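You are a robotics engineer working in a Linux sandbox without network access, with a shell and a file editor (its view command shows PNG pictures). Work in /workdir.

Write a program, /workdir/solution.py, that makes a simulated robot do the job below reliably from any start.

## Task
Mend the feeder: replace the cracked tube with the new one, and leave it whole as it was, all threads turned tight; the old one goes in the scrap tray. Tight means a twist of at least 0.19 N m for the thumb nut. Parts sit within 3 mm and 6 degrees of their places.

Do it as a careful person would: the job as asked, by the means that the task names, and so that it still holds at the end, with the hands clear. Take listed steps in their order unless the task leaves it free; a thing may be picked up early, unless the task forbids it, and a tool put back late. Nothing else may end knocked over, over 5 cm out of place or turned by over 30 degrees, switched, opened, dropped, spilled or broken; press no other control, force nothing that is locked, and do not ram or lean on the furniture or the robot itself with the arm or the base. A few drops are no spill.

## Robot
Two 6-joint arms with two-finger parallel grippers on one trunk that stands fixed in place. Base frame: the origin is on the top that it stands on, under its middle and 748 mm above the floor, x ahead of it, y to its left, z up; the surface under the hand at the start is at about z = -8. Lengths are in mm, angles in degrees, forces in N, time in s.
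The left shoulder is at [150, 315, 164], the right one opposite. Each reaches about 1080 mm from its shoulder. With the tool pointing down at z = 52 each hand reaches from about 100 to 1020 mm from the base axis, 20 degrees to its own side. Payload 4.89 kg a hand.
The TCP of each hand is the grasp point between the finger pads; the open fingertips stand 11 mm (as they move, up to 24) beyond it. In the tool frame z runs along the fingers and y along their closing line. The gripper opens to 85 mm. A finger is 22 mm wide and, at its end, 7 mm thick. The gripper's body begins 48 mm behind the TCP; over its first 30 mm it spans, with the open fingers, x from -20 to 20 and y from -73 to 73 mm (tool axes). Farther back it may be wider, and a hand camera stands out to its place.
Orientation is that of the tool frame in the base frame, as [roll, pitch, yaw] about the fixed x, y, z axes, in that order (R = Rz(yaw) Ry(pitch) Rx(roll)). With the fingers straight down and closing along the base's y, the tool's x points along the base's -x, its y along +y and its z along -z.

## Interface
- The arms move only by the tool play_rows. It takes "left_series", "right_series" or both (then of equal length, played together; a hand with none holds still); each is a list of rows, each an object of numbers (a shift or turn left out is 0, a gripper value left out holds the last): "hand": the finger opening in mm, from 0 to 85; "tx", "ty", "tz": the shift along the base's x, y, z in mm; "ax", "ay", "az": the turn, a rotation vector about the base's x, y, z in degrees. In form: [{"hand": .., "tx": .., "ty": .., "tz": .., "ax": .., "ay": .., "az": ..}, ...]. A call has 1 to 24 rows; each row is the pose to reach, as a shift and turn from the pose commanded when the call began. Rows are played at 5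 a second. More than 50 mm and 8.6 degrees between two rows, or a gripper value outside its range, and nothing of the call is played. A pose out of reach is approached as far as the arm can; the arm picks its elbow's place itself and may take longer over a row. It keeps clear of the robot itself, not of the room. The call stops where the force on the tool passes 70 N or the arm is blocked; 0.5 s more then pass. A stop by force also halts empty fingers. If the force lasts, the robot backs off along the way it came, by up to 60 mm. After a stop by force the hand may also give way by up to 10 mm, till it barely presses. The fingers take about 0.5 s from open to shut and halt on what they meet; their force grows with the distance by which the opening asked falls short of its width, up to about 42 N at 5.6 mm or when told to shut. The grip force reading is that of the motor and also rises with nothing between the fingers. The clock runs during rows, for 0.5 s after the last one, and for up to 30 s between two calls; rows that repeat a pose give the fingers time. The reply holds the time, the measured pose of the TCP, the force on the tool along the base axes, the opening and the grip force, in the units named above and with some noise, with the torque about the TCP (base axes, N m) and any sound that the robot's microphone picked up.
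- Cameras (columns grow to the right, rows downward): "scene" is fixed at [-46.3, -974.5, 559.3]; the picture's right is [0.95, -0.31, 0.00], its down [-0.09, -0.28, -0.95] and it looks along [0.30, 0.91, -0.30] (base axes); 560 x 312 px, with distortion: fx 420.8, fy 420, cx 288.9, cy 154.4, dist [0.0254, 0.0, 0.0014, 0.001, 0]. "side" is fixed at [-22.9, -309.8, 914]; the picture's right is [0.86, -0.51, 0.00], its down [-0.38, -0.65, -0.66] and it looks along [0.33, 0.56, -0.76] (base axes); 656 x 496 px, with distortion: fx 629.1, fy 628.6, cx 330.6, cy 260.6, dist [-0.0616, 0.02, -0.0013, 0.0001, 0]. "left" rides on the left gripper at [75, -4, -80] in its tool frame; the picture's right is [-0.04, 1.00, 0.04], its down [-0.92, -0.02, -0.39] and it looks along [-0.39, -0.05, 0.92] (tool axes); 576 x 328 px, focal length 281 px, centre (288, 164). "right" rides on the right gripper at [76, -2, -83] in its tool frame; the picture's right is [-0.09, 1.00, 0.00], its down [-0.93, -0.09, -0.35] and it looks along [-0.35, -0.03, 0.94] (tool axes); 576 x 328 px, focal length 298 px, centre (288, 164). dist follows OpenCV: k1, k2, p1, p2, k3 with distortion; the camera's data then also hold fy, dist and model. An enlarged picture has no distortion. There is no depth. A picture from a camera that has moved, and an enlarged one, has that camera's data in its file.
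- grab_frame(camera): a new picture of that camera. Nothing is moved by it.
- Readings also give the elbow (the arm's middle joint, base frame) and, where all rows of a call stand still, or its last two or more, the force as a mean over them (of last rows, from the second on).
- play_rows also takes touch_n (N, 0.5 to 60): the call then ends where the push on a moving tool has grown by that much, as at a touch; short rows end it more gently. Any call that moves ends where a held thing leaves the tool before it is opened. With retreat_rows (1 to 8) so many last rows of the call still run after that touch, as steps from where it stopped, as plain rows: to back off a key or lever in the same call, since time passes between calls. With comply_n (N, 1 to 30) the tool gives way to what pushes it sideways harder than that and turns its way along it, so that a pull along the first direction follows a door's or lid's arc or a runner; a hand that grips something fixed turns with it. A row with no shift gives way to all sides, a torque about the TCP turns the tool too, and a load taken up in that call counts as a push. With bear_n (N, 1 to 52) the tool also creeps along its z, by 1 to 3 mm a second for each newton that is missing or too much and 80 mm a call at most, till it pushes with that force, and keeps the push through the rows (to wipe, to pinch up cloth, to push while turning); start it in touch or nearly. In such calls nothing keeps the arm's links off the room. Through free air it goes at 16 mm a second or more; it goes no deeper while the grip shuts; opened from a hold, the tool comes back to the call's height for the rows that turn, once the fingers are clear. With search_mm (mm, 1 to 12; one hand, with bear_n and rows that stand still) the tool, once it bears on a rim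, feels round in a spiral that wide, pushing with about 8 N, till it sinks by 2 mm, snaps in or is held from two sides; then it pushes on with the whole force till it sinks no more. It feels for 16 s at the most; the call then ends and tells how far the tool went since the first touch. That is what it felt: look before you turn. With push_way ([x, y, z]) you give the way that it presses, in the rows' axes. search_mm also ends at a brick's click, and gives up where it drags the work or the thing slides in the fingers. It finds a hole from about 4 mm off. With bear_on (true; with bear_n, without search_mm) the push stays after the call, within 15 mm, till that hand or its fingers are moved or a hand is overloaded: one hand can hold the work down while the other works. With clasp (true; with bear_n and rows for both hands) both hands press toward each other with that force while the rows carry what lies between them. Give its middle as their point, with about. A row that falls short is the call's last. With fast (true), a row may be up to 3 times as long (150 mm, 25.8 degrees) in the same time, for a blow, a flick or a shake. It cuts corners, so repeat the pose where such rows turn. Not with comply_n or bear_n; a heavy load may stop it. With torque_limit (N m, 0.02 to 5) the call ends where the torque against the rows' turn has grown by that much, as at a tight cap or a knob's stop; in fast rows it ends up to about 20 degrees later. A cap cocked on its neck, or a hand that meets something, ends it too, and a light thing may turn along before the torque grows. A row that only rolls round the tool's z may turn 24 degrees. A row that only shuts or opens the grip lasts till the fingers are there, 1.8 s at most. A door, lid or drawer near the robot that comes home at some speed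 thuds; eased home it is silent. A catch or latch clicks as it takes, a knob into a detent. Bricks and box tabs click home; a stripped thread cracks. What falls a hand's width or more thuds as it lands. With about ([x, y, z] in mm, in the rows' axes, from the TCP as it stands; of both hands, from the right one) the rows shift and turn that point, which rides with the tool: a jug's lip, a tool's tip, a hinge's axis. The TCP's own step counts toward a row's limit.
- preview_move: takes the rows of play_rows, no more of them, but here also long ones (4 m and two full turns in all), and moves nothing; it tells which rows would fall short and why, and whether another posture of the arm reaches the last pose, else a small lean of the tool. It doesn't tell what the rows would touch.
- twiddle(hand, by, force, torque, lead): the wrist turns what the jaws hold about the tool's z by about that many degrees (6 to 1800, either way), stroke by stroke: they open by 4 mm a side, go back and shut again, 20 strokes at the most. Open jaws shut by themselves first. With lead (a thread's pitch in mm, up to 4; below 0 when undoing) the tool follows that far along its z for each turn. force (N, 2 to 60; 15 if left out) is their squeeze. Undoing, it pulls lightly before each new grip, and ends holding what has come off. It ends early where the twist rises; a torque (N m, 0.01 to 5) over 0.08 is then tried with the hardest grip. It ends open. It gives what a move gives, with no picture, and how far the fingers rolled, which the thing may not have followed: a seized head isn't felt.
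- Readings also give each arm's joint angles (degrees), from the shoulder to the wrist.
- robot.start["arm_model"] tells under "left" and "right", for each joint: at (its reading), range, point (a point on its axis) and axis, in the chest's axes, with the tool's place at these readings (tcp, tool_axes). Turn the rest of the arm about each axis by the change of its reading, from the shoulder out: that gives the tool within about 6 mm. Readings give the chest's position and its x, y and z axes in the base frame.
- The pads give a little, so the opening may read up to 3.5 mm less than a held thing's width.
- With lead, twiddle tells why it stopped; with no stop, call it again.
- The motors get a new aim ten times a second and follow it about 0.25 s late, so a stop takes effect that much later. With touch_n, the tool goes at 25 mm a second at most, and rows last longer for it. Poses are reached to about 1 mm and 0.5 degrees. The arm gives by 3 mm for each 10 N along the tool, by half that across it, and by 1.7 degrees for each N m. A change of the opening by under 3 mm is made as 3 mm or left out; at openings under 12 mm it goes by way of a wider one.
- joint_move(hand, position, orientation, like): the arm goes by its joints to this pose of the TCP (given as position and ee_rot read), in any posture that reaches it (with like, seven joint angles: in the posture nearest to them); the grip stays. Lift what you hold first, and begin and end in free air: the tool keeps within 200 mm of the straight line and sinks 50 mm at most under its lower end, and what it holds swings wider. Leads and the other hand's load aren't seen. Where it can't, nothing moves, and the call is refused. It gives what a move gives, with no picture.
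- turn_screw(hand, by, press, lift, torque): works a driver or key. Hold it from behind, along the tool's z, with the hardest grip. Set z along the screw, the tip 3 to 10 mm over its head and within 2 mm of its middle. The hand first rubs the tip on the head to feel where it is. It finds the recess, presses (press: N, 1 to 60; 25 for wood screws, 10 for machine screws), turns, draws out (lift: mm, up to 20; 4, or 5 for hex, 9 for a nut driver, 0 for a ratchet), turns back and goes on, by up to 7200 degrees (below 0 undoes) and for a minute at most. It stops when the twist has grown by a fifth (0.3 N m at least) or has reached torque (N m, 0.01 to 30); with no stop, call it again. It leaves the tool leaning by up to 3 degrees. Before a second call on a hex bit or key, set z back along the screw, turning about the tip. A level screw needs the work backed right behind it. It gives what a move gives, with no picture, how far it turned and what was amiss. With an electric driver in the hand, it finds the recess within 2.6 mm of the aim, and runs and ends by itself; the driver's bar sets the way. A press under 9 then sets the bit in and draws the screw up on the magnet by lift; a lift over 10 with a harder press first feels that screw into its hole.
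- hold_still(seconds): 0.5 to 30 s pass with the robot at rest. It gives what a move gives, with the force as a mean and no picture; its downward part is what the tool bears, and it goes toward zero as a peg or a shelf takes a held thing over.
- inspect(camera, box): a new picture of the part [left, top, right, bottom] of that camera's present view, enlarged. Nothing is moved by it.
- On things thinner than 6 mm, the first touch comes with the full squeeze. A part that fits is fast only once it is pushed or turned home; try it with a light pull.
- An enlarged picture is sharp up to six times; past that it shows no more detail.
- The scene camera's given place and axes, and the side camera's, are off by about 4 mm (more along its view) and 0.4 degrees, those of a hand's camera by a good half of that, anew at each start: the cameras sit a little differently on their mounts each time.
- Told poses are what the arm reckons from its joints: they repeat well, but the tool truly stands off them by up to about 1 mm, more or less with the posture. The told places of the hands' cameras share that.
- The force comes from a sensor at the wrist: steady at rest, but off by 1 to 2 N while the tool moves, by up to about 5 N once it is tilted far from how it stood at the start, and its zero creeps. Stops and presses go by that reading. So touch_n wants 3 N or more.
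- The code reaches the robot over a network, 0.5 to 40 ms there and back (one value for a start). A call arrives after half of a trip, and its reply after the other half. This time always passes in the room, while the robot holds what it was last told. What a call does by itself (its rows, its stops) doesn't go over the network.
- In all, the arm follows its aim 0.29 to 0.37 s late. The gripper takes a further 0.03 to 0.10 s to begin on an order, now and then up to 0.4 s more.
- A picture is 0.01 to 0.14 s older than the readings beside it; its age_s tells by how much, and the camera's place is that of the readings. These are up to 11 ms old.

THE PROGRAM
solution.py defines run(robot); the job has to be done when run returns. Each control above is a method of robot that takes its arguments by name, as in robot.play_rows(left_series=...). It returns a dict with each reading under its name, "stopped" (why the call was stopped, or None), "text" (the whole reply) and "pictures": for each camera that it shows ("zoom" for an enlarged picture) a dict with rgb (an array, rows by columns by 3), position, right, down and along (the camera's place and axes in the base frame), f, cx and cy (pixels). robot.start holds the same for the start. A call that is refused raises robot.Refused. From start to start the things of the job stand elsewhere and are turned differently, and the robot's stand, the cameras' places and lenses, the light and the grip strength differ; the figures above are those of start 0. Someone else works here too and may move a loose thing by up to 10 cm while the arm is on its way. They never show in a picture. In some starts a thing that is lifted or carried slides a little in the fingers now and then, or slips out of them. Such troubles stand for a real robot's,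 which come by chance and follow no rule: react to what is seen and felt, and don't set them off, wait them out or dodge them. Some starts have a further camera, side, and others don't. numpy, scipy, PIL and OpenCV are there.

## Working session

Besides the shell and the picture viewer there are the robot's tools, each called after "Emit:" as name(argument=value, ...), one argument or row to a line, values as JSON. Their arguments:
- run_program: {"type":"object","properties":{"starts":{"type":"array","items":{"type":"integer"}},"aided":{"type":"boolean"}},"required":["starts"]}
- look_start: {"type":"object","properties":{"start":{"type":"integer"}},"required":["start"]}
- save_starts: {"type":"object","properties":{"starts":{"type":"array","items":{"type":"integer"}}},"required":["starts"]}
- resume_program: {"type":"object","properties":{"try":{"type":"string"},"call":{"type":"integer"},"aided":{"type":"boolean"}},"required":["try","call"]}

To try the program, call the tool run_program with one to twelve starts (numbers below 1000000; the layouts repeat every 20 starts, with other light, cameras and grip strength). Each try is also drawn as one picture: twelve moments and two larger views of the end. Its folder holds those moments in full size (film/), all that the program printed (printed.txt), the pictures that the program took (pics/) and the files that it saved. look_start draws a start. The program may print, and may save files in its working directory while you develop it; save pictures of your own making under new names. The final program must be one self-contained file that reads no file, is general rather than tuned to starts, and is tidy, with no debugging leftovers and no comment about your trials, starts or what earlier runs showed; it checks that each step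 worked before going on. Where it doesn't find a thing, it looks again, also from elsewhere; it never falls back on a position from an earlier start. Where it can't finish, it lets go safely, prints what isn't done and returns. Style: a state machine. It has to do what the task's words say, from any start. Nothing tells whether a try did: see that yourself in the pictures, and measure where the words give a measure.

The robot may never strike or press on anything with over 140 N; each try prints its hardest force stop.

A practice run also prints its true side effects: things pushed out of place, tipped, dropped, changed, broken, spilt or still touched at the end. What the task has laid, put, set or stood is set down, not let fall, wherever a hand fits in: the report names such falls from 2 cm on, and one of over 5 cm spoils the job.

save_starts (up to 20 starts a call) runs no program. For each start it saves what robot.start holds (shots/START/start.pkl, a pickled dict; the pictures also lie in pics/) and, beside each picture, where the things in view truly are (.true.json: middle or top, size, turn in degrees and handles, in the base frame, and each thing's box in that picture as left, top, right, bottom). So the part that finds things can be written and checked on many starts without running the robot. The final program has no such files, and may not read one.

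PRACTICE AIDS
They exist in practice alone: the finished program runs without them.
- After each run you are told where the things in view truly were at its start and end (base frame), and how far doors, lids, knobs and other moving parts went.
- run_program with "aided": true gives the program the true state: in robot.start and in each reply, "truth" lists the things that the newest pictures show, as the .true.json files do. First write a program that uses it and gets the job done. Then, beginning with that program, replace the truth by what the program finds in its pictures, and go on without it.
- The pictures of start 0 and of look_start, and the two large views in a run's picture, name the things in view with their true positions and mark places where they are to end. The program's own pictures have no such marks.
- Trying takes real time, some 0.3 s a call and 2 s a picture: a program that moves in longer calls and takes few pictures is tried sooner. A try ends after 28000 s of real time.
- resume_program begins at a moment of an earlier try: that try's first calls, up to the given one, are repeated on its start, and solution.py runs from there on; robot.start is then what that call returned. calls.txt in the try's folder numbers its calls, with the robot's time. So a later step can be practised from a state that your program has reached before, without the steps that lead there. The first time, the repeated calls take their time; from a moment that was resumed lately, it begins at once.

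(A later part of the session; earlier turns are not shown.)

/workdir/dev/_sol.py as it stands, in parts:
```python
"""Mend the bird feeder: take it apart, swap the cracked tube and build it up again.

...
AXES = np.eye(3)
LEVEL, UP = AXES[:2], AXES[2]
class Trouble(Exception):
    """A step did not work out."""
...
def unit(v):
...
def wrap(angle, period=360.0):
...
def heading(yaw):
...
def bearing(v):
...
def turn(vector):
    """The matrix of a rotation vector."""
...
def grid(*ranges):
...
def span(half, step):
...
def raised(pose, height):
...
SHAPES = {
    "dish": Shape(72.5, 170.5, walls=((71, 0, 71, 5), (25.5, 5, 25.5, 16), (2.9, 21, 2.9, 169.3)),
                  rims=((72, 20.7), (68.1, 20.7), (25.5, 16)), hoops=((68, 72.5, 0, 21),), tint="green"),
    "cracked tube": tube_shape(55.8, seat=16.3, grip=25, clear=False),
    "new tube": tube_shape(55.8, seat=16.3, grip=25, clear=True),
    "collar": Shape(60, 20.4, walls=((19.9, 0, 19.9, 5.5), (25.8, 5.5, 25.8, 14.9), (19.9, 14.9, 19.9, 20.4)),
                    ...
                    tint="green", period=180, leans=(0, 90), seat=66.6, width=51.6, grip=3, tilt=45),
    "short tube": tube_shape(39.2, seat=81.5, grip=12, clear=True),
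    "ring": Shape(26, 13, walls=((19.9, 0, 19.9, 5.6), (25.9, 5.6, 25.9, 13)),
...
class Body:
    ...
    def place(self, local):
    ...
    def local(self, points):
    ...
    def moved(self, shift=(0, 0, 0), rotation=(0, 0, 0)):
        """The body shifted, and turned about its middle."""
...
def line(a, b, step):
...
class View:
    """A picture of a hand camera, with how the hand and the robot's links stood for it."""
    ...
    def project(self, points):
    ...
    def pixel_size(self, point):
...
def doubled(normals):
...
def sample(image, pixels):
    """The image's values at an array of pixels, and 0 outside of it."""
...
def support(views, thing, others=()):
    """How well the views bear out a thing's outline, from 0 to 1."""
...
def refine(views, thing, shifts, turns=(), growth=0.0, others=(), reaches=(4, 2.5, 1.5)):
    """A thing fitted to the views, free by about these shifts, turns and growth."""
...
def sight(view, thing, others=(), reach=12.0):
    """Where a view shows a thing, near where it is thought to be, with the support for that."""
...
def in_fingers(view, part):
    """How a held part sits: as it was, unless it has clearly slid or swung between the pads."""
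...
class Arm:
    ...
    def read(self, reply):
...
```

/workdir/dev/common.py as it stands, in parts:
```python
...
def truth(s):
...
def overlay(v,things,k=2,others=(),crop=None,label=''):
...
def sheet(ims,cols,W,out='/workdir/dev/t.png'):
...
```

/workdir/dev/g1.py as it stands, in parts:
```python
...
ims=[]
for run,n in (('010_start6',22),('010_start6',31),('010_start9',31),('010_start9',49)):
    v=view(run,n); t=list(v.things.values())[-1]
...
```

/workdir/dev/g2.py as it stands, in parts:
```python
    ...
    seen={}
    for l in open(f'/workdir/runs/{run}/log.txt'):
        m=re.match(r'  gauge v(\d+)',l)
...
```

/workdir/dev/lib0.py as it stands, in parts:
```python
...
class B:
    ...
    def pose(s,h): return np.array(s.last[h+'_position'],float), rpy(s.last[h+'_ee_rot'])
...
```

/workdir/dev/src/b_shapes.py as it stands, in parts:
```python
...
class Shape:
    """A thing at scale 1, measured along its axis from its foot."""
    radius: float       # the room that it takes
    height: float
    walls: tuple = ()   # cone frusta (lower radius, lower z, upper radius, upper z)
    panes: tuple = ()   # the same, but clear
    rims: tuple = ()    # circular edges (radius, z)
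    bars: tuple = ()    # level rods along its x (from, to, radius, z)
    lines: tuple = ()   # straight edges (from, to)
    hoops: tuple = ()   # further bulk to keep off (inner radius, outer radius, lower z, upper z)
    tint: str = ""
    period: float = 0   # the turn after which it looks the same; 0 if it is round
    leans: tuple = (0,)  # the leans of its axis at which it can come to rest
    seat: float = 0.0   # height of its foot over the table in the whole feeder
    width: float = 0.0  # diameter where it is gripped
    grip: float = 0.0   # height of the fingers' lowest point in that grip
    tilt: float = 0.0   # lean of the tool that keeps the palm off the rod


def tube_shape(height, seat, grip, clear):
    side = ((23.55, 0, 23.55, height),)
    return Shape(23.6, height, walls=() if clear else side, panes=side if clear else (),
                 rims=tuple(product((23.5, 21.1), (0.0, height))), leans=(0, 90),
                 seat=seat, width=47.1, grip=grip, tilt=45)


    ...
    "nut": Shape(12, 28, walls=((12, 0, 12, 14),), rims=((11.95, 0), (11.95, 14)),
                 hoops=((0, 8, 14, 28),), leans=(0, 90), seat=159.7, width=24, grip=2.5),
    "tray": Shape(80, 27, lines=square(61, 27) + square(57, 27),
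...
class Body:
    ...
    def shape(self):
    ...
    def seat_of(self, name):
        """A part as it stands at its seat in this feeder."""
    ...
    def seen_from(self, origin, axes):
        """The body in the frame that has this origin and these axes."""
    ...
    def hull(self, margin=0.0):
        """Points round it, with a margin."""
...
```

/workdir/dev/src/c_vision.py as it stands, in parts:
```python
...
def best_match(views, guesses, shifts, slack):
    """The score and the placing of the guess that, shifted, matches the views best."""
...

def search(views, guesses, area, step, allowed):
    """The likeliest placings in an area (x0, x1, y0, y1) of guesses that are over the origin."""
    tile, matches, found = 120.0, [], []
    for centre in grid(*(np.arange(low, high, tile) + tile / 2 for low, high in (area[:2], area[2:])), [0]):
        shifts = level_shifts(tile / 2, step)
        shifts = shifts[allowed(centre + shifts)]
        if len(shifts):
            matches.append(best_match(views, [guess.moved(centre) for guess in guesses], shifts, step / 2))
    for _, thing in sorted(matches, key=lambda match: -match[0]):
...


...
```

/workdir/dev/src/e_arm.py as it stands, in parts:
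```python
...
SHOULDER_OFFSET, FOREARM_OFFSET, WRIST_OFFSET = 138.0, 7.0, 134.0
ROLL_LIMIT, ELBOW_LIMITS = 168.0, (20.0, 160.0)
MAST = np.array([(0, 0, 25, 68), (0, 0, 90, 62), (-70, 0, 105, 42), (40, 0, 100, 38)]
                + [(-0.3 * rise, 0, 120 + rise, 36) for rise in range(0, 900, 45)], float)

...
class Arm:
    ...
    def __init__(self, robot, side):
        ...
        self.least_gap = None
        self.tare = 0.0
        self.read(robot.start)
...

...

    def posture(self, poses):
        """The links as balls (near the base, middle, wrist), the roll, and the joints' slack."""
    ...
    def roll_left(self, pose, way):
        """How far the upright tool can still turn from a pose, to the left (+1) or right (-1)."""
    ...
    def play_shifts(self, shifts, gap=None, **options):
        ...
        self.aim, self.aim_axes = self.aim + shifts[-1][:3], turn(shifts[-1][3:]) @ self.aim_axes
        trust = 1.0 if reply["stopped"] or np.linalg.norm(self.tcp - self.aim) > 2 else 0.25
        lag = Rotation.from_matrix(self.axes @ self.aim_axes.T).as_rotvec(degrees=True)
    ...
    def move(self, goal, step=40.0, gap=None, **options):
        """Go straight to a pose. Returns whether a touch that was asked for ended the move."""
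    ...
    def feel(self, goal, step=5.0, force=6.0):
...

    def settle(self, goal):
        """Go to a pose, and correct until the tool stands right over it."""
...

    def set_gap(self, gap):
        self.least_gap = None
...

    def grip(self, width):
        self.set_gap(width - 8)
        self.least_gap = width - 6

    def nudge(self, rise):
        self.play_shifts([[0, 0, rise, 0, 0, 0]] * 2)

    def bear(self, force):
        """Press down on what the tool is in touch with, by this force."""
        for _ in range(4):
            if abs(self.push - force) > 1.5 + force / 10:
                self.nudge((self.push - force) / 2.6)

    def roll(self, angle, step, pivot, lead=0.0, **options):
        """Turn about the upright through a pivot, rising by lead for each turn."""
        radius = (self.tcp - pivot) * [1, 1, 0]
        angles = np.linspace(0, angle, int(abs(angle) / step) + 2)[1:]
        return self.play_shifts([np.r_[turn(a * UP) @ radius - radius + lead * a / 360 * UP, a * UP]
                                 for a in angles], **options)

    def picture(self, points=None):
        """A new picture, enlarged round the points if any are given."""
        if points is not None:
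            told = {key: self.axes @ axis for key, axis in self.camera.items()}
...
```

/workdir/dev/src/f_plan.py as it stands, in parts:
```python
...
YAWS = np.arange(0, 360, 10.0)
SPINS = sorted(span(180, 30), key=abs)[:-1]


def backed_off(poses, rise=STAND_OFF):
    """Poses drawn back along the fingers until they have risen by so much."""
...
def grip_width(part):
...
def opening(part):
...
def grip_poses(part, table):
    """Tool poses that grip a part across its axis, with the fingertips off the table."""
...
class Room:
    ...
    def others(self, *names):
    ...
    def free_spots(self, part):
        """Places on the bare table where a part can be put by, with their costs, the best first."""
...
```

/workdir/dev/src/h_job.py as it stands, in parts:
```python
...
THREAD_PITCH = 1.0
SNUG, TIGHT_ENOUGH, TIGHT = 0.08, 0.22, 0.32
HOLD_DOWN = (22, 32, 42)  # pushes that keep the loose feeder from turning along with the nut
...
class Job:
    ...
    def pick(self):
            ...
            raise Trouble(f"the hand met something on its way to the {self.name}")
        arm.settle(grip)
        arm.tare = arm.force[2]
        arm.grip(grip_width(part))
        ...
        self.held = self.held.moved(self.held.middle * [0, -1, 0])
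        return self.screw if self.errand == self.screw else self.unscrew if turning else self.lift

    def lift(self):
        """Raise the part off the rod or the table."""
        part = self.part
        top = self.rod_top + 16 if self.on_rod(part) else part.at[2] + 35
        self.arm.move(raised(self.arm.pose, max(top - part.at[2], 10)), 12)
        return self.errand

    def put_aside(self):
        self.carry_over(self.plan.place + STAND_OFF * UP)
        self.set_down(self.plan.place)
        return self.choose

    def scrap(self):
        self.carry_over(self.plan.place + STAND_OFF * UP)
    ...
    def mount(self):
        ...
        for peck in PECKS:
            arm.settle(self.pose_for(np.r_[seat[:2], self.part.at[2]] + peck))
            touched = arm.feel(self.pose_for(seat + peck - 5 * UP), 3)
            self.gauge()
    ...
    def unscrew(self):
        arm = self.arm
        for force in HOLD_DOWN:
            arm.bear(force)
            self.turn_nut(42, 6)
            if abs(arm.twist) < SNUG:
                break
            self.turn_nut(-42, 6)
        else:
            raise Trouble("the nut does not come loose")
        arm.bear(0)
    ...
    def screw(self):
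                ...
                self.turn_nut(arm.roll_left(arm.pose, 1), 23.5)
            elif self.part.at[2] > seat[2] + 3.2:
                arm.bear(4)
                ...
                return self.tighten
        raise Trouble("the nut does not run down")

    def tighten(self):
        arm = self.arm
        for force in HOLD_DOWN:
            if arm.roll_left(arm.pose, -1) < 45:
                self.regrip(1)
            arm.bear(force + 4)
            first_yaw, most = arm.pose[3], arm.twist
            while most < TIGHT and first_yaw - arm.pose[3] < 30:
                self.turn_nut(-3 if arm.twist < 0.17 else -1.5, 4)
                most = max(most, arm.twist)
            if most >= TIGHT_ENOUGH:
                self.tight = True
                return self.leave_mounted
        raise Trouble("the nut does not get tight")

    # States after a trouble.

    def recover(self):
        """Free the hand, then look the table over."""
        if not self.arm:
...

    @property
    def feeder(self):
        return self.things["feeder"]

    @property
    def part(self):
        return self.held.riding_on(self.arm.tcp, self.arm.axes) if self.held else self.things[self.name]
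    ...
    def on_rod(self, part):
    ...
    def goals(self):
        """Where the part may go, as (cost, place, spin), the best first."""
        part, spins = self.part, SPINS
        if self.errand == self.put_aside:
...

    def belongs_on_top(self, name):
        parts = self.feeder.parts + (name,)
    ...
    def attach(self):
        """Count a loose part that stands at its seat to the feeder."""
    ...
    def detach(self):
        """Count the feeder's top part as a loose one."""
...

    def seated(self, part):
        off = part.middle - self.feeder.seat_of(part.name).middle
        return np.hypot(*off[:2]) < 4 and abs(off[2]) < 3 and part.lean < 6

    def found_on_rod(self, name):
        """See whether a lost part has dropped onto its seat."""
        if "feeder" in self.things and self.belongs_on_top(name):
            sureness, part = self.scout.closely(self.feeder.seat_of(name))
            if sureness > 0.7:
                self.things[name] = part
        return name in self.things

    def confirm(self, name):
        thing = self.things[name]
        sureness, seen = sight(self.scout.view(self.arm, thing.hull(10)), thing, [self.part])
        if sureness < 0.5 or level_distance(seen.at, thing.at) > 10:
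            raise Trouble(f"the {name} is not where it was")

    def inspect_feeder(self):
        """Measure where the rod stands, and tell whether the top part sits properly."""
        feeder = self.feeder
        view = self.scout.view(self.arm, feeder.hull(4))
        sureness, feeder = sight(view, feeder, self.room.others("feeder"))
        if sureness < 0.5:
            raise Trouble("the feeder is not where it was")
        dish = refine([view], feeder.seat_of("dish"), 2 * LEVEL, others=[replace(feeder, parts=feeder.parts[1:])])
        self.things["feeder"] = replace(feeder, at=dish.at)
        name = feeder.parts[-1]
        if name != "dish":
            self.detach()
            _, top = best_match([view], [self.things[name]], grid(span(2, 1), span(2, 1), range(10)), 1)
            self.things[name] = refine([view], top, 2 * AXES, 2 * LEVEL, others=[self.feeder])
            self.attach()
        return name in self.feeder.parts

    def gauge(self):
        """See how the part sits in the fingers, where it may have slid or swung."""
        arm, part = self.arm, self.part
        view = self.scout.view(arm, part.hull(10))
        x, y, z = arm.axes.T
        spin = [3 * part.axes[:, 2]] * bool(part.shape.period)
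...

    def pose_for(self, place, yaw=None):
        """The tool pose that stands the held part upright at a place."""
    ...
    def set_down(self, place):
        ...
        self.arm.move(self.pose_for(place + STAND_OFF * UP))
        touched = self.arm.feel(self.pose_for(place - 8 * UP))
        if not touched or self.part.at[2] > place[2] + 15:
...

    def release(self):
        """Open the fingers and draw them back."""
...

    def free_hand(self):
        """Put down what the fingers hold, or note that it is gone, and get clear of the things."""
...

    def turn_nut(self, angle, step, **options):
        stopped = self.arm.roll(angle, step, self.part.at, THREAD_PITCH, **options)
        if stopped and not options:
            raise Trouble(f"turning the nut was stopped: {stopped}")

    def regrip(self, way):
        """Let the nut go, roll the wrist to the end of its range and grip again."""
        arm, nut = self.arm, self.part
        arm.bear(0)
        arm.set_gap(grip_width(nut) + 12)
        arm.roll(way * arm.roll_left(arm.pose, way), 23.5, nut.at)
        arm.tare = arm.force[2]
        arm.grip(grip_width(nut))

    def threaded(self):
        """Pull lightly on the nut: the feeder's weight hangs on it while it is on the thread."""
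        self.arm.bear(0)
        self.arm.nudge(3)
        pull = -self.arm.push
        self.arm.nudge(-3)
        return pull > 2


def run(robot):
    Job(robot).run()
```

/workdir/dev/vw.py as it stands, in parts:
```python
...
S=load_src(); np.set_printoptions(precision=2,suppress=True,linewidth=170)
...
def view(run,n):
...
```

View /workdir/dev/t.png

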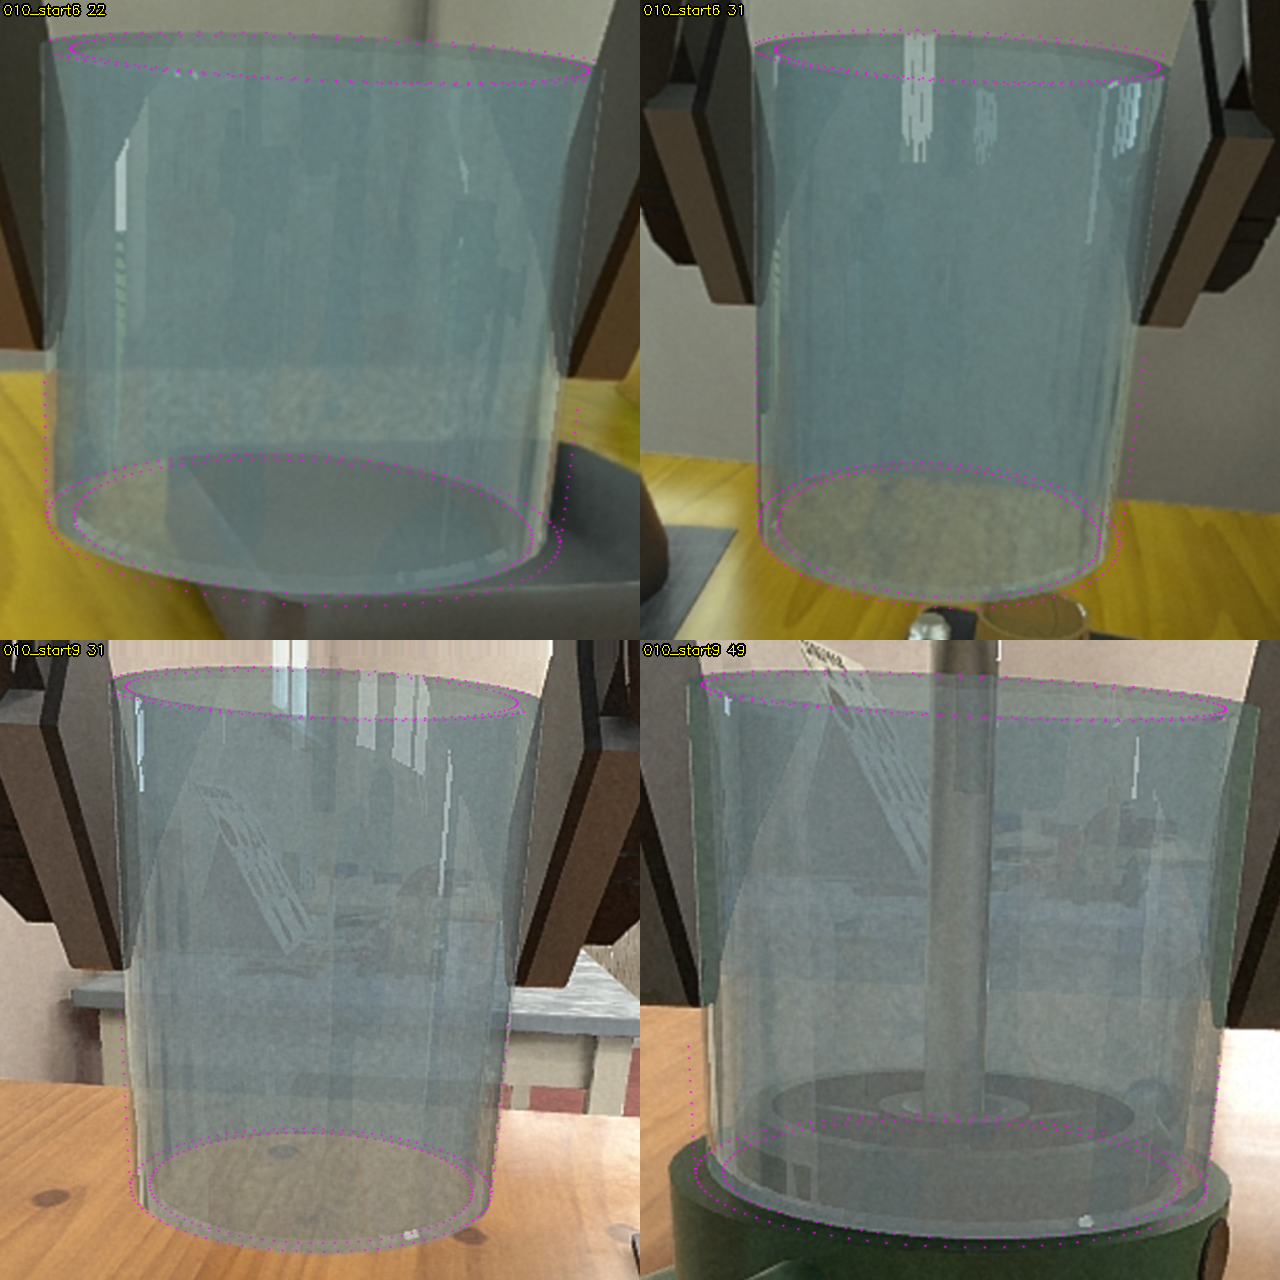

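```bash
cd /workdir/dev && cat > g3.py <<'E'
from vw import *
import re
from dataclasses import replace
base=dict(S.SHAPES)
V=[]
for run in ('010_start12','010_start6','010_start9'):
    for l in open(f'/workdir/runs/{run}/log.txt'):
        m=re.match(r'  (gauge|sight) v(\d+) (?:[\d.]+ )?(new tube|short tube|cracked tube) mid \[(.*?)\]',l)
        if not m: continue
        v=view(run,int(m[2])); name=m[3]
        if name not in v.things or name not in v.truth: continue
        t=v.things[name]; T=np.array(v.truth[name]['centre'])
        if np.linalg.norm(t.middle-T)<2.5: V.append((m[1]+('far' if np.linalg.norm(v.eye-T)>400 else '')+name[0].replace('s','n'),v,t,T))
def test(label,ro,rims):
    for n in ('new tube','short tube','cracked tube'):
        b=base[n]; side=((ro,0,ro,b.height),)
        S.SHAPES[n]=replace(b,panes=side if b.panes else (),walls=side if b.walls else (),rims=tuple(S.product(rims,(0,b.height))))
    R={}
    for kind,v,t,T in V:
        if kind[0]=='g':
            y=v.tool[:,1]; r=S.refine([v],t,[y,S.UP],reaches=(6,4,2.5,1.5)); s=S.support([v],r); f=S.refine([v],r,2*S.AXES,[3*y],reaches=(6,4,2.5,1.5))
            e=(f.middle-r.middle)@S.unit((r.middle-v.eye)*[1,1,0]); R.setdefault(kind,[]).append((s,e,f.lean))
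        else:
            s,r=S.sight(v,t,[o for o in v.things.values() if o is not t]); R.setdefault(kind,[]).append((s,(r.middle-T)@S.unit((r.middle-v.eye)*[1,1,0]),0))
    print(label,' | '.join(f"{k}{len(x)} {np.mean(x,0)[0]:.2f}>{np.min(x,0)[0]:.2f} e{np.mean(x,0)[1]:.1f}±{np.std(x,0)[1]:.1f}"+(f" L{np.max(x,0)[2]:.0f}" if k[0]=='g' else '') for k,x in sorted(R.items())))
test('old',23.55,(23.5,21.1))
for r in (22.6,22.8,23.0,23.2): test(r,r,(r,))
for ri in (20.9,21.3,21.7): test(ri,22.9,(22.9,ri))
E
python3 g3.py
```

```text
old gaugec3 0.81>0.75 e-0.1±0.9 L1 | gaugen19 0.54>0.41 e-0.0±0.8 L1 | sightc3 0.85>0.83 e1.4±0.6 | sightfarc8 0.83>0.83 e0.7±0.3 | sightfarn2 0.91>0.88 e0.7±0.4 | sightn9 0.70>0.62 e0.5±1.2
22.6 gaugec3 0.77>0.60 e-1.1±0.7 L1 | gaugen19 0.57>0.32 e-0.2±1.3 L1 | sightc3 0.85>0.82 e0.5±0.9 | sightfarc8 0.83>0.81 e0.6±0.1 | sightfarn2 0.87>0.85 e1.9±0.2 | sightn9 0.75>0.64 e0.5±1.4
22.8 gaugec3 0.81>0.63 e-0.7±0.7 L1 | gaugen19 0.59>0.34 e-0.3±1.3 L1 | sightc3 0.85>0.84 e0.7±0.7 | sightfarc8 0.90>0.89 e0.5±0.2 | sightfarn2 0.85>0.85 e1.9±0.4 | sightn9 0.75>0.65 e0.2±1.0
23.0 gaugec3 0.81>0.64 e-0.6±0.9 L2 | gaugen19 0.57>0.37 e-0.0±1.4 L1 | sightc3 0.87>0.84 e0.8±0.6 | sightfarc8 0.92>0.92 e0.5±0.2 | sightfarn2 0.90>0.88 e0.3±0.7 | sightn9 0.76>0.64 e0.4±1.4
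23.2 gaugec3 0.80>0.65 e-0.4±0.9 L2 | gaugen19 0.57>0.36 e0.3±1.3 L1 | sightc3 0.87>0.84 e1.0±0.6 | sightfarc8 0.92>0.92 e0.4±0.2 | sightfarn2 0.91>0.88 e0.5±0.7 | sightn9 0.76>0.65 e0.7±1.7
20.9 gaugec3 0.79>0.57 e-0.9±0.9 L2 | gaugen19 0.55>0.27 e-0.2±1.2 L1 | sightc3 0.86>0.84 e0.7±0.7 | sightfarc8 0.90>0.89 e0.1±0.2 | sightfarn2 0.90>0.89 e0.2±0.7 | sightn9 0.73>0.63 e-0.2±0.9
21.3 gaugec3 0.78>0.55 e-0.9±0.9 L2 | gaugen19 0.56>0.28 e-0.3±1.2 L1 | sightc3 0.85>0.83 e0.8±0.7 | sightfarc8 0.85>0.84 e0.5±0.2 | sightfarn2 0.89>0.88 e0.0±0.9 | sightn9 0.74>0.64 e0.4±0.9
21.7 gaugec3 0.77>0.52 e-0.9±0.9 L1 | gaugen19 0.57>0.30 e-0.3±1.0 L1 | sightc3 0.86>0.83 e0.7±0.6 | sightfarc8 0.85>0.81 e0.8±0.5 | sightfarn2 0.86>0.85 e0.1±1.4 | sightn9 0.74>0.65 e0.4±0.9
```

```bash
cd /workdir/dev && cat > g4.py <<'E'
from vw import *
import re
from dataclasses import replace
base=dict(S.SHAPES)
V=[]
for run in ('010_start12','010_start6','010_start9'):
    for l in open(f'/workdir/runs/{run}/log.txt'):
        m=re.match(r'  (gauge|sight) v(\d+) (?:[\d.]+ )?(new tube|short tube) mid \[(.*?)\]',l)
        if not m: continue
        v=view(run,int(m[2])); name=m[3]
        if name not in v.things or name not in v.truth: continue
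        t=v.things[name]; T=np.array(v.truth[name]['centre'])
        if np.linalg.norm(t.middle-T)<2.5 and np.linalg.norm(v.eye-T)<400: V.append((m[1],v,t,T))
def shrunk(v,t,p):
    k=min(v.pixel_size(t.middle)/p,1); P=dict(v.picture); P['rgb']=cv2.resize(np.float32(P['rgb']),None,fx=k,fy=k,interpolation=cv2.INTER_AREA)
    for q in ('f','cx','cy'): P[q]=P[q]*k
    return S.View(P,v.tcp,v.tool,v.gap,v.mount,v.links)
def test(p,ro,rims):
    for n in ('new tube','short tube','cracked tube'):
        b=base[n]; side=((ro,0,ro,b.height),)
        S.SHAPES[n]=replace(b,panes=side if b.panes else (),walls=side if b.walls else (),rims=tuple(S.product(rims,(0,b.height))))
    R={}
    for kind,v,t,T in V:
        v=shrunk(v,t,p); a=S.unit((t.middle-v.eye)*[1,1,0])
        if kind[0]=='g':
            y=v.tool[:,1]; r=S.refine([v],t,[y,S.UP]); s=S.support([v],r); f=S.in_fingers(v,t.moved(6*S.UP,5*y))
            R.setdefault(kind,[]).append((s,(f.middle-T)@a,f.lean))
        else:
            s,r=S.sight(v,t,[o for o in v.things.values() if o is not t]); R.setdefault(kind,[]).append((s,(r.middle-T)@a,0))
    print(p,rims,' | '.join(f"{k}{len(x)} {np.mean(x,0)[0]:.2f}>{np.min(x,0)[0]:.2f} e{np.mean(x,0)[1]:.1f}±{np.std(x,0)[1]:.1f}"+(f" L{np.mean(x,0)[2]:.1f}<{np.max(x,0)[2]:.0f}" if k[0]=='g' else '') for k,x in sorted(R.items())))
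for p in (0.1,0.3,0.45):
    test(p,23.5,(23.5,21.1)); test(p,23,(23,)); test(p,23,(23,21))
E
python3 g4.py
```

```text
Traceback (most recent call last):
  File "/workdir/dev/g4.py", line 32, in <module>
    test(p,23.5,(23.5,21.1)); test(p,23,(23,)); test(p,23,(23,21))
    ~~~~^^^^^^^^^^^^^^^^^^^^
  File "/workdir/dev/g4.py", line 29, in test
    s,r=S.sight(v,t,[o for o in v.things.values() if o is not t]); R.setdefault(kind,[]).append((s,(r.middle-T)@a,0))
                                ^^^^^^^^
AttributeError: 'View' object has no attribute 'things'. Did you mean: 'tints'?
```

```bash
cd /workdir/dev && sed -i 's/    return S.View(P,v.tcp,v.tool,v.gap,v.mount,v.links)/    w=S.View(P,v.tcp,v.tool,v.gap,v.mount,v.links); w.things=v.things; return w/' g4.py && python3 g4.py
```

```text
0.1 (23.5, 21.1) gauge19 0.50>0.30 e0.2±2.0 L3.6<8 | sight9 0.72>0.63 e0.5±1.1
0.1 (23,) gauge19 0.54>0.34 e0.5±1.9 L2.8<8 | sight9 0.76>0.64 e0.4±1.4
0.1 (23, 21) gauge19 0.51>0.27 e-0.4±2.2 L3.1<7 | sight9 0.73>0.64 e0.1±1.1
0.3 (23.5, 21.1) gauge19 0.55>0.33 e-0.3±1.7 L3.8<8 | sight9 0.72>0.64 e0.5±1.1
0.3 (23,) gauge19 0.59>0.38 e0.1±1.9 L2.9<8 | sight9 0.76>0.64 e0.4±1.4
0.3 (23, 21) gauge19 0.57>0.30 e-0.9±2.0 L3.5<8 | sight9 0.73>0.64 e0.1±1.1
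0.45 (23.5, 21.1) gauge19 0.58>0.41 e-0.5±1.5 L4.0<9 | sight9 0.73>0.67 e0.7±1.2
0.45 (23,) gauge19 0.61>0.40 e-0.7±1.6 L3.4<7 | sight9 0.77>0.70 e0.1±1.1
0.45 (23, 21) gauge19 0.59>0.42 e-1.5±2.1 L3.9<9 | sight9 0.75>0.68 e-0.1±1.1
```

```bash
cd /workdir/dev && sed -i '/^for p in/,$d' g4.py && cat > g5.py <<'E'
exec(open('g4.py').read())
for kind,v,t,T in V:
    if kind!='gauge' or t.at[2]<60 or 78<t.at[2]<110: continue
    v=shrunk(v,t,0.25); y=v.tool[:,1]; H=base[t.name].height; out=f"{t.name[:5]} s{t.scale:.2f} d{np.linalg.norm(t.middle-v.eye):.0f}"
    eye=t.local(v.eye); b=S.bearing(eye)
    for side in (-1,1):
        best=[]
        for r in np.arange(21,25,.1):
            o=S.heading(b+side*np.degrees(np.arccos(r/np.hypot(*eye[:2])))); L,tg=S.line(r*o+2*S.UP,r*o+10*S.UP,.3)
            px=v.project(t.place(L)); al=v.project(t.place(L+.1*tg))-px; n=S.unit(al[:,::-1]*[1,-1]); best.append(((S.sample(v.tensor,px)[:,:2]*S.doubled(n)).sum(1).mean(),r))
        pk=[(q,r) for i,(q,r) in enumerate(best[1:-1],1) if q>best[i-1][0] and q>=best[i+1][0] and q>1]
        out+=' side '+','.join(f'{r:.1f}' for q,r in pk)
    for z0 in (0,H):
        for a0 in (0,180):
            best=[]
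            for dz in np.arange(-3,3,.1):
                A=b+a0+np.arange(-35,35,1.); L=23*S.heading(A)+(z0+dz)*S.UP; tg=S.heading(A+90)
                px=v.project(t.place(L)); al=v.project(t.place(L+.1*tg))-px; n=S.unit(al[:,::-1]*[1,-1]); best.append((np.median((S.sample(v.tensor,px)[:,:2]*S.doubled(n)).sum(1)),dz))
            out+=f" {'top' if z0 else 'bot'}{'F' if a0 else 'N'} {max(best)[1]:.1f}({max(best)[0]:.1f})"
    print(out)
E
python3 g5.py
```

```text
short s1.02 d124 side 21.5,22.3 side 21.1,22.0,22.9,23.5 botN 0.3(68.4) botF -0.5(27.6) topN -0.5(85.0) topF -0.8(77.5)
new t s1.02 d125 side 21.2,22.0,22.8 side 21.3,22.7,23.7 botN 0.0(70.3) botF -0.5(4.0) topN -1.1(158.9) topF -0.4(147.5)
new t s1.02 d125 side 21.8,23.7,24.2 side 21.1,22.6,23.5 botN 0.3(68.8) botF -0.5(15.4) topN -1.1(158.7) topF 0.0(153.5)
short s1.02 d125 side 21.6,22.2 side 21.1,22.2,22.9 botN 0.5(108.3) botF -0.3(16.3) topN 0.2(93.0) topF -0.5(93.7)
short s1.02 d124 side 22.3,22.9 side 21.4,22.6,23.3 botN -0.7(116.5) botF -1.1(15.5) topN -0.1(102.9) topF -0.7(101.5)
short s1.15 d122 side 22.4,23.0 side 21.1,22.8 botN 0.0(38.6) botF -0.4(3.7) topN -0.6(8.0) topF 2.3(0.9)
new t s1.15 d122 side 21.3,22.4,23.0 side 22.5 botN -0.2(60.3) botF -3.0(0.9) topN -0.6(9.1) topF -0.5(0.4)
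short s1.16 d126 side 21.2,21.4,22.4,23.0 side 21.5,22.4,23.0,23.4,23.8 botN 0.3(107.3) botF 0.7(1.6) topN 0.7(7.5) topF 0.8(0.6)
short s1.00 d123 side 21.5,22.0,22.5 side 21.7,23.2,24.2 botN 0.2(45.7) botF 0.0(0.9) topN 0.4(20.1) topF 0.4(2.5)
new t s1.00 d123 side 22.0,22.7 side 21.5,23.0,23.8 botN 0.2(7.4) botF 0.0(1.6) topN 0.7(24.1) topF 0.9(1.6)
short s1.00 d123 side 22.1 side 21.5,22.8,23.7 botN 0.3(6.9) botF -1.6(3.5) topN 0.0(15.5) topF 0.2(1.6)
short s1.00 d122 side 21.3,22.4 side 21.2,23.6 botN 0.5(104.8) botF 0.4(0.4) topN 0.0(16.7) topF 0.1(1.2)
```

```bash
cd /workdir/dev && cat > ed.py <<'E'
def sub(f,*pairs):
    p='/workdir/dev/'+f; s=open(p).read()
    for a,b in zip(pairs[::2],pairs[1::2]):
        if isinstance(a,tuple):
            assert s.count(a[0])==1,(s.count(a[0]),a[0]); i=s.index(a[0]); j=s.index(a[1],i+len(a[0])); s=s[:i]+b+s[j:]
        else:
            assert s.count(a)==1,(s.count(a),a); s=s.replace(a,b)
    open(p,'w').write(s)
E
python3 - <<'E'
from ed import sub
sub('src/b_shapes.py',
"side = ((23.55, 0, 23.55, height),)","side = ((23, 0, 23, height),)",
"rims=tuple(product((23.5, 21.1), (0.0, height)))","rims=((23, 0), (23, height))",
"width=47.1","width=46.6",
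"width=24, grip=2.5","width=24, grip=3")
sub('src/e_arm.py',
"self.tare = 0.0","self.tare = np.zeros(3)",
('    @property\n    def push','    def posture'),'''    @property
    def load(self):
        """The force on the tool since it took hold."""
        return self.force - self.tare

''',
"else 0.25","else 0.15",
('    def settle','    def set_gap'),'',
('    def grip(','    def picture'),'''    def grip(self, width):
        self.tare = self.force
        self.set_gap(width - 8)
        self.least_gap = width - 6

    def nudge(self, shift):
        self.play_shifts([[*shift, 0, 0, 0]] * 2)

    def bear(self, force):
        """Press straight down, by this force, on what the tool is in touch with."""
        for _ in range(4):
            excess = self.load - force * UP
            if np.abs(excess).max() > 2 + force / 20:
                self.nudge(excess / STIFFNESS)

    def roll(self, angle, step, pivot, lead=0.0, **options):
        """Turn about the upright through a pivot, rising by lead for each turn."""
        radius = (self.tcp - pivot) * [1, 1, 0]
        angles = np.linspace(0, angle, int(abs(angle) / step) + 2)[1:]
        return self.play_shifts([np.r_[turn(a * UP) @ radius - radius + lead * a / 360 * UP, a * UP]
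                                 for a in angles], **options)

''',
"ROLL_LIMIT, ELBOW_LIMITS = 168.0, (20.0, 160.0)\n","ROLL_LIMIT, ELBOW_LIMITS = 168.0, (20.0, 160.0)\nSTIFFNESS = np.array([5.5, 5.5, 2.7])  # of the upright tool, in N for each mm\n")
sub('src/c_vision.py',
"def search(views",'''def sight_on_rod(view, feeder, name):
    """The same for a part that is at its seat on the feeder, or caught a little above it."""
    part = feeder.seat_of(name)
    guesses = [part.moved(rotation=spin * UP) for spin in span(part.shape.period / 2, 3)]
    _, part = best_match([view], guesses, grid(span(2, 1), span(2, 1), range(10)), 1)
    part = refine([view], part, 2 * AXES, 2 * (AXES if part.shape.period else LEVEL), others=[feeder])
    return support([view], part, [feeder]), part


def search(views''')
sub('src/h_job.py',
"SNUG, TIGHT_ENOUGH, TIGHT = 0.08, 0.22, 0.32","SNUG, LOOSE, TIGHT_ENOUGH, TIGHT = 0.08, 0.15, 0.24, 0.33",
('        arm.settle(grip)\n','        return self.screw if self.errand'),"        self.take_hold(part)\n",
('        part = self.part\n        top = self.rod_top + 16','        return self.errand'),'''        arm = self.arm
        start = arm.pose
        if arm.feel(raised(start, 8), 4, 10):
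            arm.move(start)
            self.release()
            raise Trouble(f"the {self.name} is stuck")
        top = self.rod_top + 16 if self.on_rod(self.part) else self.part.at[2] + 25
        arm.move(raised(arm.pose, max(top - self.part.at[2], 0)), 12)
''',
"            arm.settle(self.pose_for(np.r_[seat[:2], self.part.at[2]] + peck))\n","            arm.move(self.pose_for(np.r_[seat[:2], self.part.at[2]] + peck))\n",
"if abs(arm.twist) < SNUG:","if abs(arm.twist) < LOOSE:",
('            elif self.part.at[2] > seat[2] + 3.2:','        raise Trouble("the nut does not run down")'),'''            elif self.part.at[2] > seat[2] + 3:
                arm.bear(4)
                if self.turn_nut(-room, 23.5, torque_limit=LOOSE):
                    return self.tighten
            else:
                arm.bear(HOLD_DOWN[0])
                if self.turn_nut(-min(room, 165), 7, torque_limit=SNUG):
                    return self.tighten
''',
('    def tighten(self):','    # States after'),'''    def tighten(self):
        """Turn the snug nut on by small steps, reading the twist after each."""
        arm = self.arm
        for force in HOLD_DOWN[1:]:
            if arm.roll_left(arm.pose, -1) < 45:
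                self.regrip(1)
            arm.bear(force)
            twists = [0.0] * 4
            while twists[-1] < TIGHT and (len(twists) < 8 or twists[-1] > twists[-5] + 0.015):
                self.turn_nut(-3 if twists[-1] < 0.17 else -1.5, 4)
                twists.append(arm.twist)
            if max(twists) < SNUG:
                return self.screw
            if twists[-1] >= TIGHT_ENOUGH:
                self.tight = True
                return self.leave_mounted
        raise Trouble("the nut does not get tight")

''',
('        part, spins = self.part, SPINS','    def belongs_on_top'),'''        part = self.part
        if self.errand == self.put_aside:
            spots = self.room.free_spots(part)
            return sorted(((cost, spot, spin) for (cost, spot), spin in product(spots, (0, 45, -45, 90, -90, 180))),
                          key=lambda goal: goal[0] + 0.4 * abs(goal[2]))
        if self.errand == self.scrap:
            return [(0, self.things["tray"].at + 4 * UP, spin) for spin in range(0, 360, 30)]
        return [(40 * bool(spin), self.feeder.seat_of(self.name).at, self.feeder.yaw - part.yaw + spin)
                for spin in range(0, 360, part.shape.period or 30)]

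''',
('    def seated(self','    def pose_for'),'''    def seated(self, part):
        """Whether a part is at its seat; the nut may be anywhere on the thread."""
        off = part.middle - self.feeder.seat_of(part.name).middle
        skew = wrap(part.yaw - self.feeder.yaw, part.shape.period) if part.shape.period else 0
        if part.name == "nut":
            return np.hypot(*off[:2]) < 4 and -4 < off[2] < 9
        return np.hypot(*off[:2]) < 4 and abs(off[2]) < 3 and part.lean < 6 and abs(skew) < 4.5

    def found_on_rod(self, name):
        """See whether a lost part has dropped onto its seat."""
        if "feeder" in self.things and self.belongs_on_top(name):
            around = self.feeder.seat_of(name).hull(20)
            sightings = [sight_on_rod(self.scout.view(arm, around), self.feeder, name) for arm in self.arms]
            if np.mean([sureness for sureness, _ in sightings]) > 0.72:
                self.things[name] = self.feeder.seat_of(name)
        return name in self.things

    def confirm(self, name):
        """Check that the thing below the held part has not been moved."""
        thing = self.things[name]
        if sight(self.scout.view(self.arm, thing.hull(10)), thing, [self.part], 6)[0] < 0.5:
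            raise Trouble(f"the {name} is not where it was")

    def inspect_feeder(self):
        """Measure where the rod stands, and tell whether the top part sits properly."""
        feeder = self.feeder
        view = self.scout.view(self.arm, feeder.hull(4))
        sureness, feeder = sight(view, feeder, self.room.others("feeder"))
        if sureness < 0.5:
            raise Trouble("the feeder is not where it was")
        dish = refine([view], feeder.seat_of("dish"), 2 * LEVEL, others=[replace(feeder, parts=feeder.parts[1:])])
        self.things["feeder"] = replace(feeder, at=dish.at)
        name = feeder.parts[-1]
        if name != "dish":
            self.detach()
            _, self.things[name] = sight_on_rod(view, self.feeder, name)
            self.attach()
        return name in self.feeder.parts

    def take_hold(self, part):
        arm = self.arm
        arm.grip(grip_width(part))
        if not -5 < arm.gap - grip_width(part) < 3:
            raise Trouble(f"the fingers did not close on the {self.name}")
        self.things.pop(self.name)
        self.held = part.seen_from(arm.tcp, arm.axes)
        self.held = self.held.moved(self.held.middle * [0, -1, 0])

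    def gauge(self):
        arm, part = self.arm, self.part
        self.held = in_fingers(self.scout.view(arm, part.hull(14)), part).seen_from(arm.tcp, arm.axes)

''',
"self.pose_for(place - 8 * UP)","self.pose_for(place - 15 * UP)",
('    def release(self):','    def free_hand'),'''    def let_go(self, gap):
        if self.name == "nut" and self.on_rod(self.part):
            self.arm.bear(0)
        self.things[self.name], self.held = self.part, None
        self.arm.set_gap(gap)

    def release(self):
        self.let_go(opening(self.part))
        self.arm.move(backed_off(self.arm.pose), 20)

''',
('    def turn_nut','def run(robot)'),'''    def turn_nut(self, angle, step, **options):
        """Returns whether a torque limit among the options ended the turn."""
        stopped = self.arm.roll(angle, step, self.part.at, THREAD_PITCH, **options)
        if stopped and not options:
            raise Trouble(f"turning the nut was stopped: {stopped}")
        return bool(stopped)

    def regrip(self, way):
        """Let the nut go, roll the wrist to the end of its range and grip again."""
        arm = self.arm
        self.let_go(grip_width(self.part) + 12)
        nut = self.things["nut"] = replace(self.part, axes=AXES)
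        arm.roll(way * arm.roll_left(arm.pose, way), 23.5, arm.tcp)
        arm.move(np.r_[grip_poses(nut, self.room.table)[0, :3], arm.pose[3], 0])
        self.take_hold(nut)

    def threaded(self):
        """Pull lightly on the nut: while it is on the thread, it does not come along."""
        arm = self.arm
        arm.bear(0)
        height = arm.tcp[2]
        arm.nudge(3.5 * UP)
        fast = arm.tcp[2] < height + 1.5 or arm.load[2] < -3
        arm.nudge(-3.5 * UP)
        return fast


''')
sub('src/f_plan.py',"SPINS = sorted(span(180, 30), key=abs)[:-1]\n","")
sub('src/b_shapes.py',"period: float = 0  ","period: int = 0    ")
E
./build.sh dev; grep -n "push\|settle" src/*.py; cat > g6.py <<'E'
from vw import *
import re
for run in sys.argv[1:]:
    L=open(f'/workdir/runs/{run}/log.txt').read().split('\n')
    for a,b in zip(L,L[1:]):
        m=re.match(r'  sight v(\d+) [\d.]+ feeder',a)
        if not m or not b.startswith('  seated'): continue
        v=view(run,int(m[1])); f=v.things['feeder']; name=f.parts[-1]
        _,f=S.sight(v,f); d=S.refine([v],f.seat_of('dish'),2*S.LEVEL,others=[S.replace(f,parts=f.parts[1:])]); f=S.replace(f,at=d.at,parts=f.parts[:-1])
        s,p=S.sight_on_rod(v,f,name); T=v.truth[name]
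        print(m[1],name,f"{s:.2f} off",p.middle-f.seat_of(name).middle,f"lean {p.lean:.1f} roderr",f.at[:2]-v.truth['dish']['centre'][:2],f"yaw {p.yaw:.1f} {f.yaw:.1f} T{T['yaw']}" if name=='collar' else '')
E
python3 g6.py 010_start12 010_start6 010_start9
```

```text
1623 solution.py
src/h_job.py:5:HOLD_DOWN = (22, 32, 42)  # pushes that keep the loose feeder from turning along with the nut
47 new tube 0.71 off [0.63 0.5  0.19] lean 0.2 roderr [0.21 0.39] 
48 new tube 0.78 off [-0.14  0.64  0.7 ] lean 1.0 roderr [0.72 0.27] 
53 collar 0.86 off [ 1.68 -0.7  -0.2 ] lean 0.7 roderr [0.61 0.36] yaw -81.9 -82.4 T-80.0
54 collar 0.89 off [ 1.22 -0.56 -0.13] lean 0.5 roderr [0.78 0.09] yaw -79.6 -82.4 T-80.0
84 collar 0.85 off [ 1.58 -0.76 -0.51] lean 0.6 roderr [0.29 0.47] yaw -77.4 -82.4 T-80.0
89 short tube 0.81 off [-0.28  0.4   0.13] lean 1.1 roderr [0.67 0.21] 
90 short tube 0.88 off [-0.82  0.79  0.84] lean 0.4 roderr [0.73 0.46] 
95 ring 0.91 off [ 0.09  0.19 -0.48] lean 0.1 roderr [0.49 0.5 ] 
96 ring 0.91 off [0.03 0.08 0.1 ] lean 0.1 roderr [0.77 0.3 ] 
101 roof 0.88 off [ 0.33 -0.2  -0.92] lean 0.4 roderr [0.05 0.75] 
102 roof 0.89 off [ 0.54 -0.32 -1.37] lean 0.4 roderr [0.01 0.61] 
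33 new tube 0.70 off [-0.19  0.06  0.36] lean 0.7 roderr [ 0.65 -0.81] 
34 new tube 0.70 off [-0.09  0.05  0.57] lean 1.1 roderr [ 0.9 -0.3] 
55 new tube 0.73 off [-0.46 -0.42  1.11] lean 0.7 roderr [ 1.89 -0.42] 
62 collar 0.85 off [-0.04  0.15  0.47] lean 0.6 roderr [ 1.74 -0.45] yaw 80.8 86.7 T82.0
63 collar 0.81 off [-0.69  0.35 -0.24] lean 0.3 roderr [ 2.04 -0.88] yaw 81.1 86.7 T82.0
70 short tube 0.82 off [-0.01 -1.48  0.32] lean 0.7 roderr [ 2.17 -0.26] 
71 short tube 0.84 off [ 0.5  -1.6   0.93] lean 0.3 roderr [ 1.4  -0.47] 
76 ring 0.90 off [ 0.61 -0.46  0.03] lean 0.2 roderr [ 1.45 -0.4 ] 
77 ring 0.92 off [ 0.62 -0.48  0.34] lean 0.2 roderr [ 1.61 -0.26] 
82 roof 0.82 off [ 0.22 -0.3  -1.23] lean 0.5 roderr [ 1.53 -0.12] 
83 roof 0.78 off [ 0.5  -0.37 -1.18] lean 0.4 roderr [ 1.43 -0.35] 
37 new tube 0.63 off [-0.91  0.47  1.13] lean 0.7 roderr [-0.15  0.81] 
38 new tube 0.63 off [-0.55 -0.6   0.73] lean 1.2 roderr [0.01 0.54] 
44 collar 0.80 off [ 0.39 -1.46 -0.01] lean 0.3 roderr [0.66 0.81] yaw 74.1 77.8 T-106.0
45 collar 0.79 off [ 0.59 -0.42  0.72] lean 0.5 roderr [0.19 0.23] yaw 75.3 77.8 T-106.0
50 short tube 0.66 off [-0.35 -1.45  0.5 ] lean 0.6 roderr [0.54 0.39] 
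51 short tube 0.84 off [-1.22 -0.5   1.51] lean 0.5 roderr [0.99 0.5 ] 
56 ring 0.90 off [0.   0.31 0.62] lean 0.4 roderr [0.09 0.19] 
57 ring 0.89 off [0.01 0.27 0.82] lean 0.4 roderr [0.11 0.2 ] 
62 roof 0.84 off [-0.22  0.31 -0.65] lean 0.7 roderr [0.34 0.26] 
63 roof 0.82 off [-0.16  0.31 -0.49] lean 0.5 roderr [0.36 0.38] 
```

```bash
cd /workdir/dev && grep -h "sight.* collar" ../runs/010*/log.txt | sed 's/  */ /g' | cut -c1-130; cat > g1.py <<'E'
from vw import *
ims=[]
for run,n in (('010_start12',84),('010_start12',53),('010_start12',23),('010_start9',44)):
    v=view(run,n); f=v.things['feeder']; f=S.replace(f,parts=f.parts[:2]); s,p=S.sight_on_rod(v,f,'collar')
    print(n,v.truth['collar']['yaw'],round(p.yaw,1),[round(S.support([v],p.moved(rotation=a*S.UP)),2) for a in range(-4,5)])
    ims.append(overlay(v,[p],4,crop=30,label=f'{run} {n}'))
sheet(ims,4,400)
E
python3 g1.py
```

```text
 sight v23 0.86 collar mid [303. -15.2 76.7] lean 0.0 yaw -82 moved [ 1.1 -0.6 0. ] TRUE [303.0, -15.0, 77.0] yaw -81.0 tilt 0
 sight v38 0.92 collar mid [ 110.6 -222.9 8.9] lean 0.0 yaw -79 moved [0.1 0.8 0. ] TRUE [109.0, -224.0, 8.0] yaw -79.0 tilt 0
 sight v49 0.85 collar mid [ 109.3 -224.5 8.9] lean 0.0 yaw -81 moved [-1.2 -0.8 0. ] TRUE [109.0, -224.0, 8.0] yaw -79.0 tilt 0
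 sight v23 0.83 collar mid [305.9 54.1 86.8] lean 0.0 yaw 87 moved [0.7 0.3 0. ] TRUE [305.0, 54.0, 87.0] yaw -92.0 tilt 0
 sight v35 0.87 collar mid [110.7 199.8 10.3] lean 0.0 yaw 84 moved [0.2 0.1 0. ] TRUE [110.0, 200.0, 10.0] yaw -96.0 tilt 0
 sight v42 0.12 collar mid [103.4 210.6 10.3] lean 0.0 yaw 64 moved [-7.4 10.8 0. ] TRUE [77.0, 109.0, 10.0] yaw -96.0 tilt 0
 sight v43 0.12 collar mid [107.6 190.2 10.3] lean 0.0 yaw 48 moved [-3.1 -9.6 0. ] TRUE [77.0, 109.0, 10.0] yaw -96.0 tilt 0
 sight v45 0.45 collar mid [301.9 62.4 86.8] lean 0.0 yaw 41 moved [-4. 8.6 0. ] TRUE [77.0, 109.0, 10.0] yaw -96.0 tilt 0
 sight v46 0.24 collar mid [301.1 41.6 86.8] lean 0.0 yaw 83 moved [ -4.8 -12.1 0. ] TRUE [77.0, 109.0, 10.0] yaw -96.0 tilt 0
 sight v49 0.91 collar mid [ 77.3 108.7 9.9] lean 0.0 yaw 84 moved [-1.4 -3.1 0. ] TRUE [77.0, 109.0, 10.0] yaw -96.0 tilt 0
 sight v56 0.79 collar mid [ 76.6 108.4 9.2] lean 0.0 yaw 83 moved [-0.8 -0.3 0. ] TRUE [77.0, 109.0, 10.0] yaw -96.0 tilt 0
 sight v23 0.87 collar mid [271.9 -60.9 69.7] lean 0.0 yaw 78 moved [-1. -0.2 0. ] TRUE [272.0, -60.0, 70.0] yaw -102.0 tilt 0
 sight v39 0.85 collar mid [ 435.1 -299. 3.1] lean 0.0 yaw 75 moved [-0.2 0.6 0. ] TRUE [435.0, -297.0, 3.0] yaw -105.0 tilt 0
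84 -80.0 -80.5 [0.81, 0.85, 0.86, 0.87, 0.88, 0.88, 0.87, 0.84, 0.8]
53 -80.0 -81.8 [0.81, 0.83, 0.84, 0.85, 0.85, 0.85, 0.85, 0.83, 0.8]
23 -81.0 -83.1 [0.78, 0.78, 0.79, 0.81, 0.82, 0.83, 0.83, 0.82, 0.78]
44 -106.0 74.1 [0.69, 0.72, 0.74, 0.77, 0.79, 0.8, 0.77, 0.72, 0.71]
```

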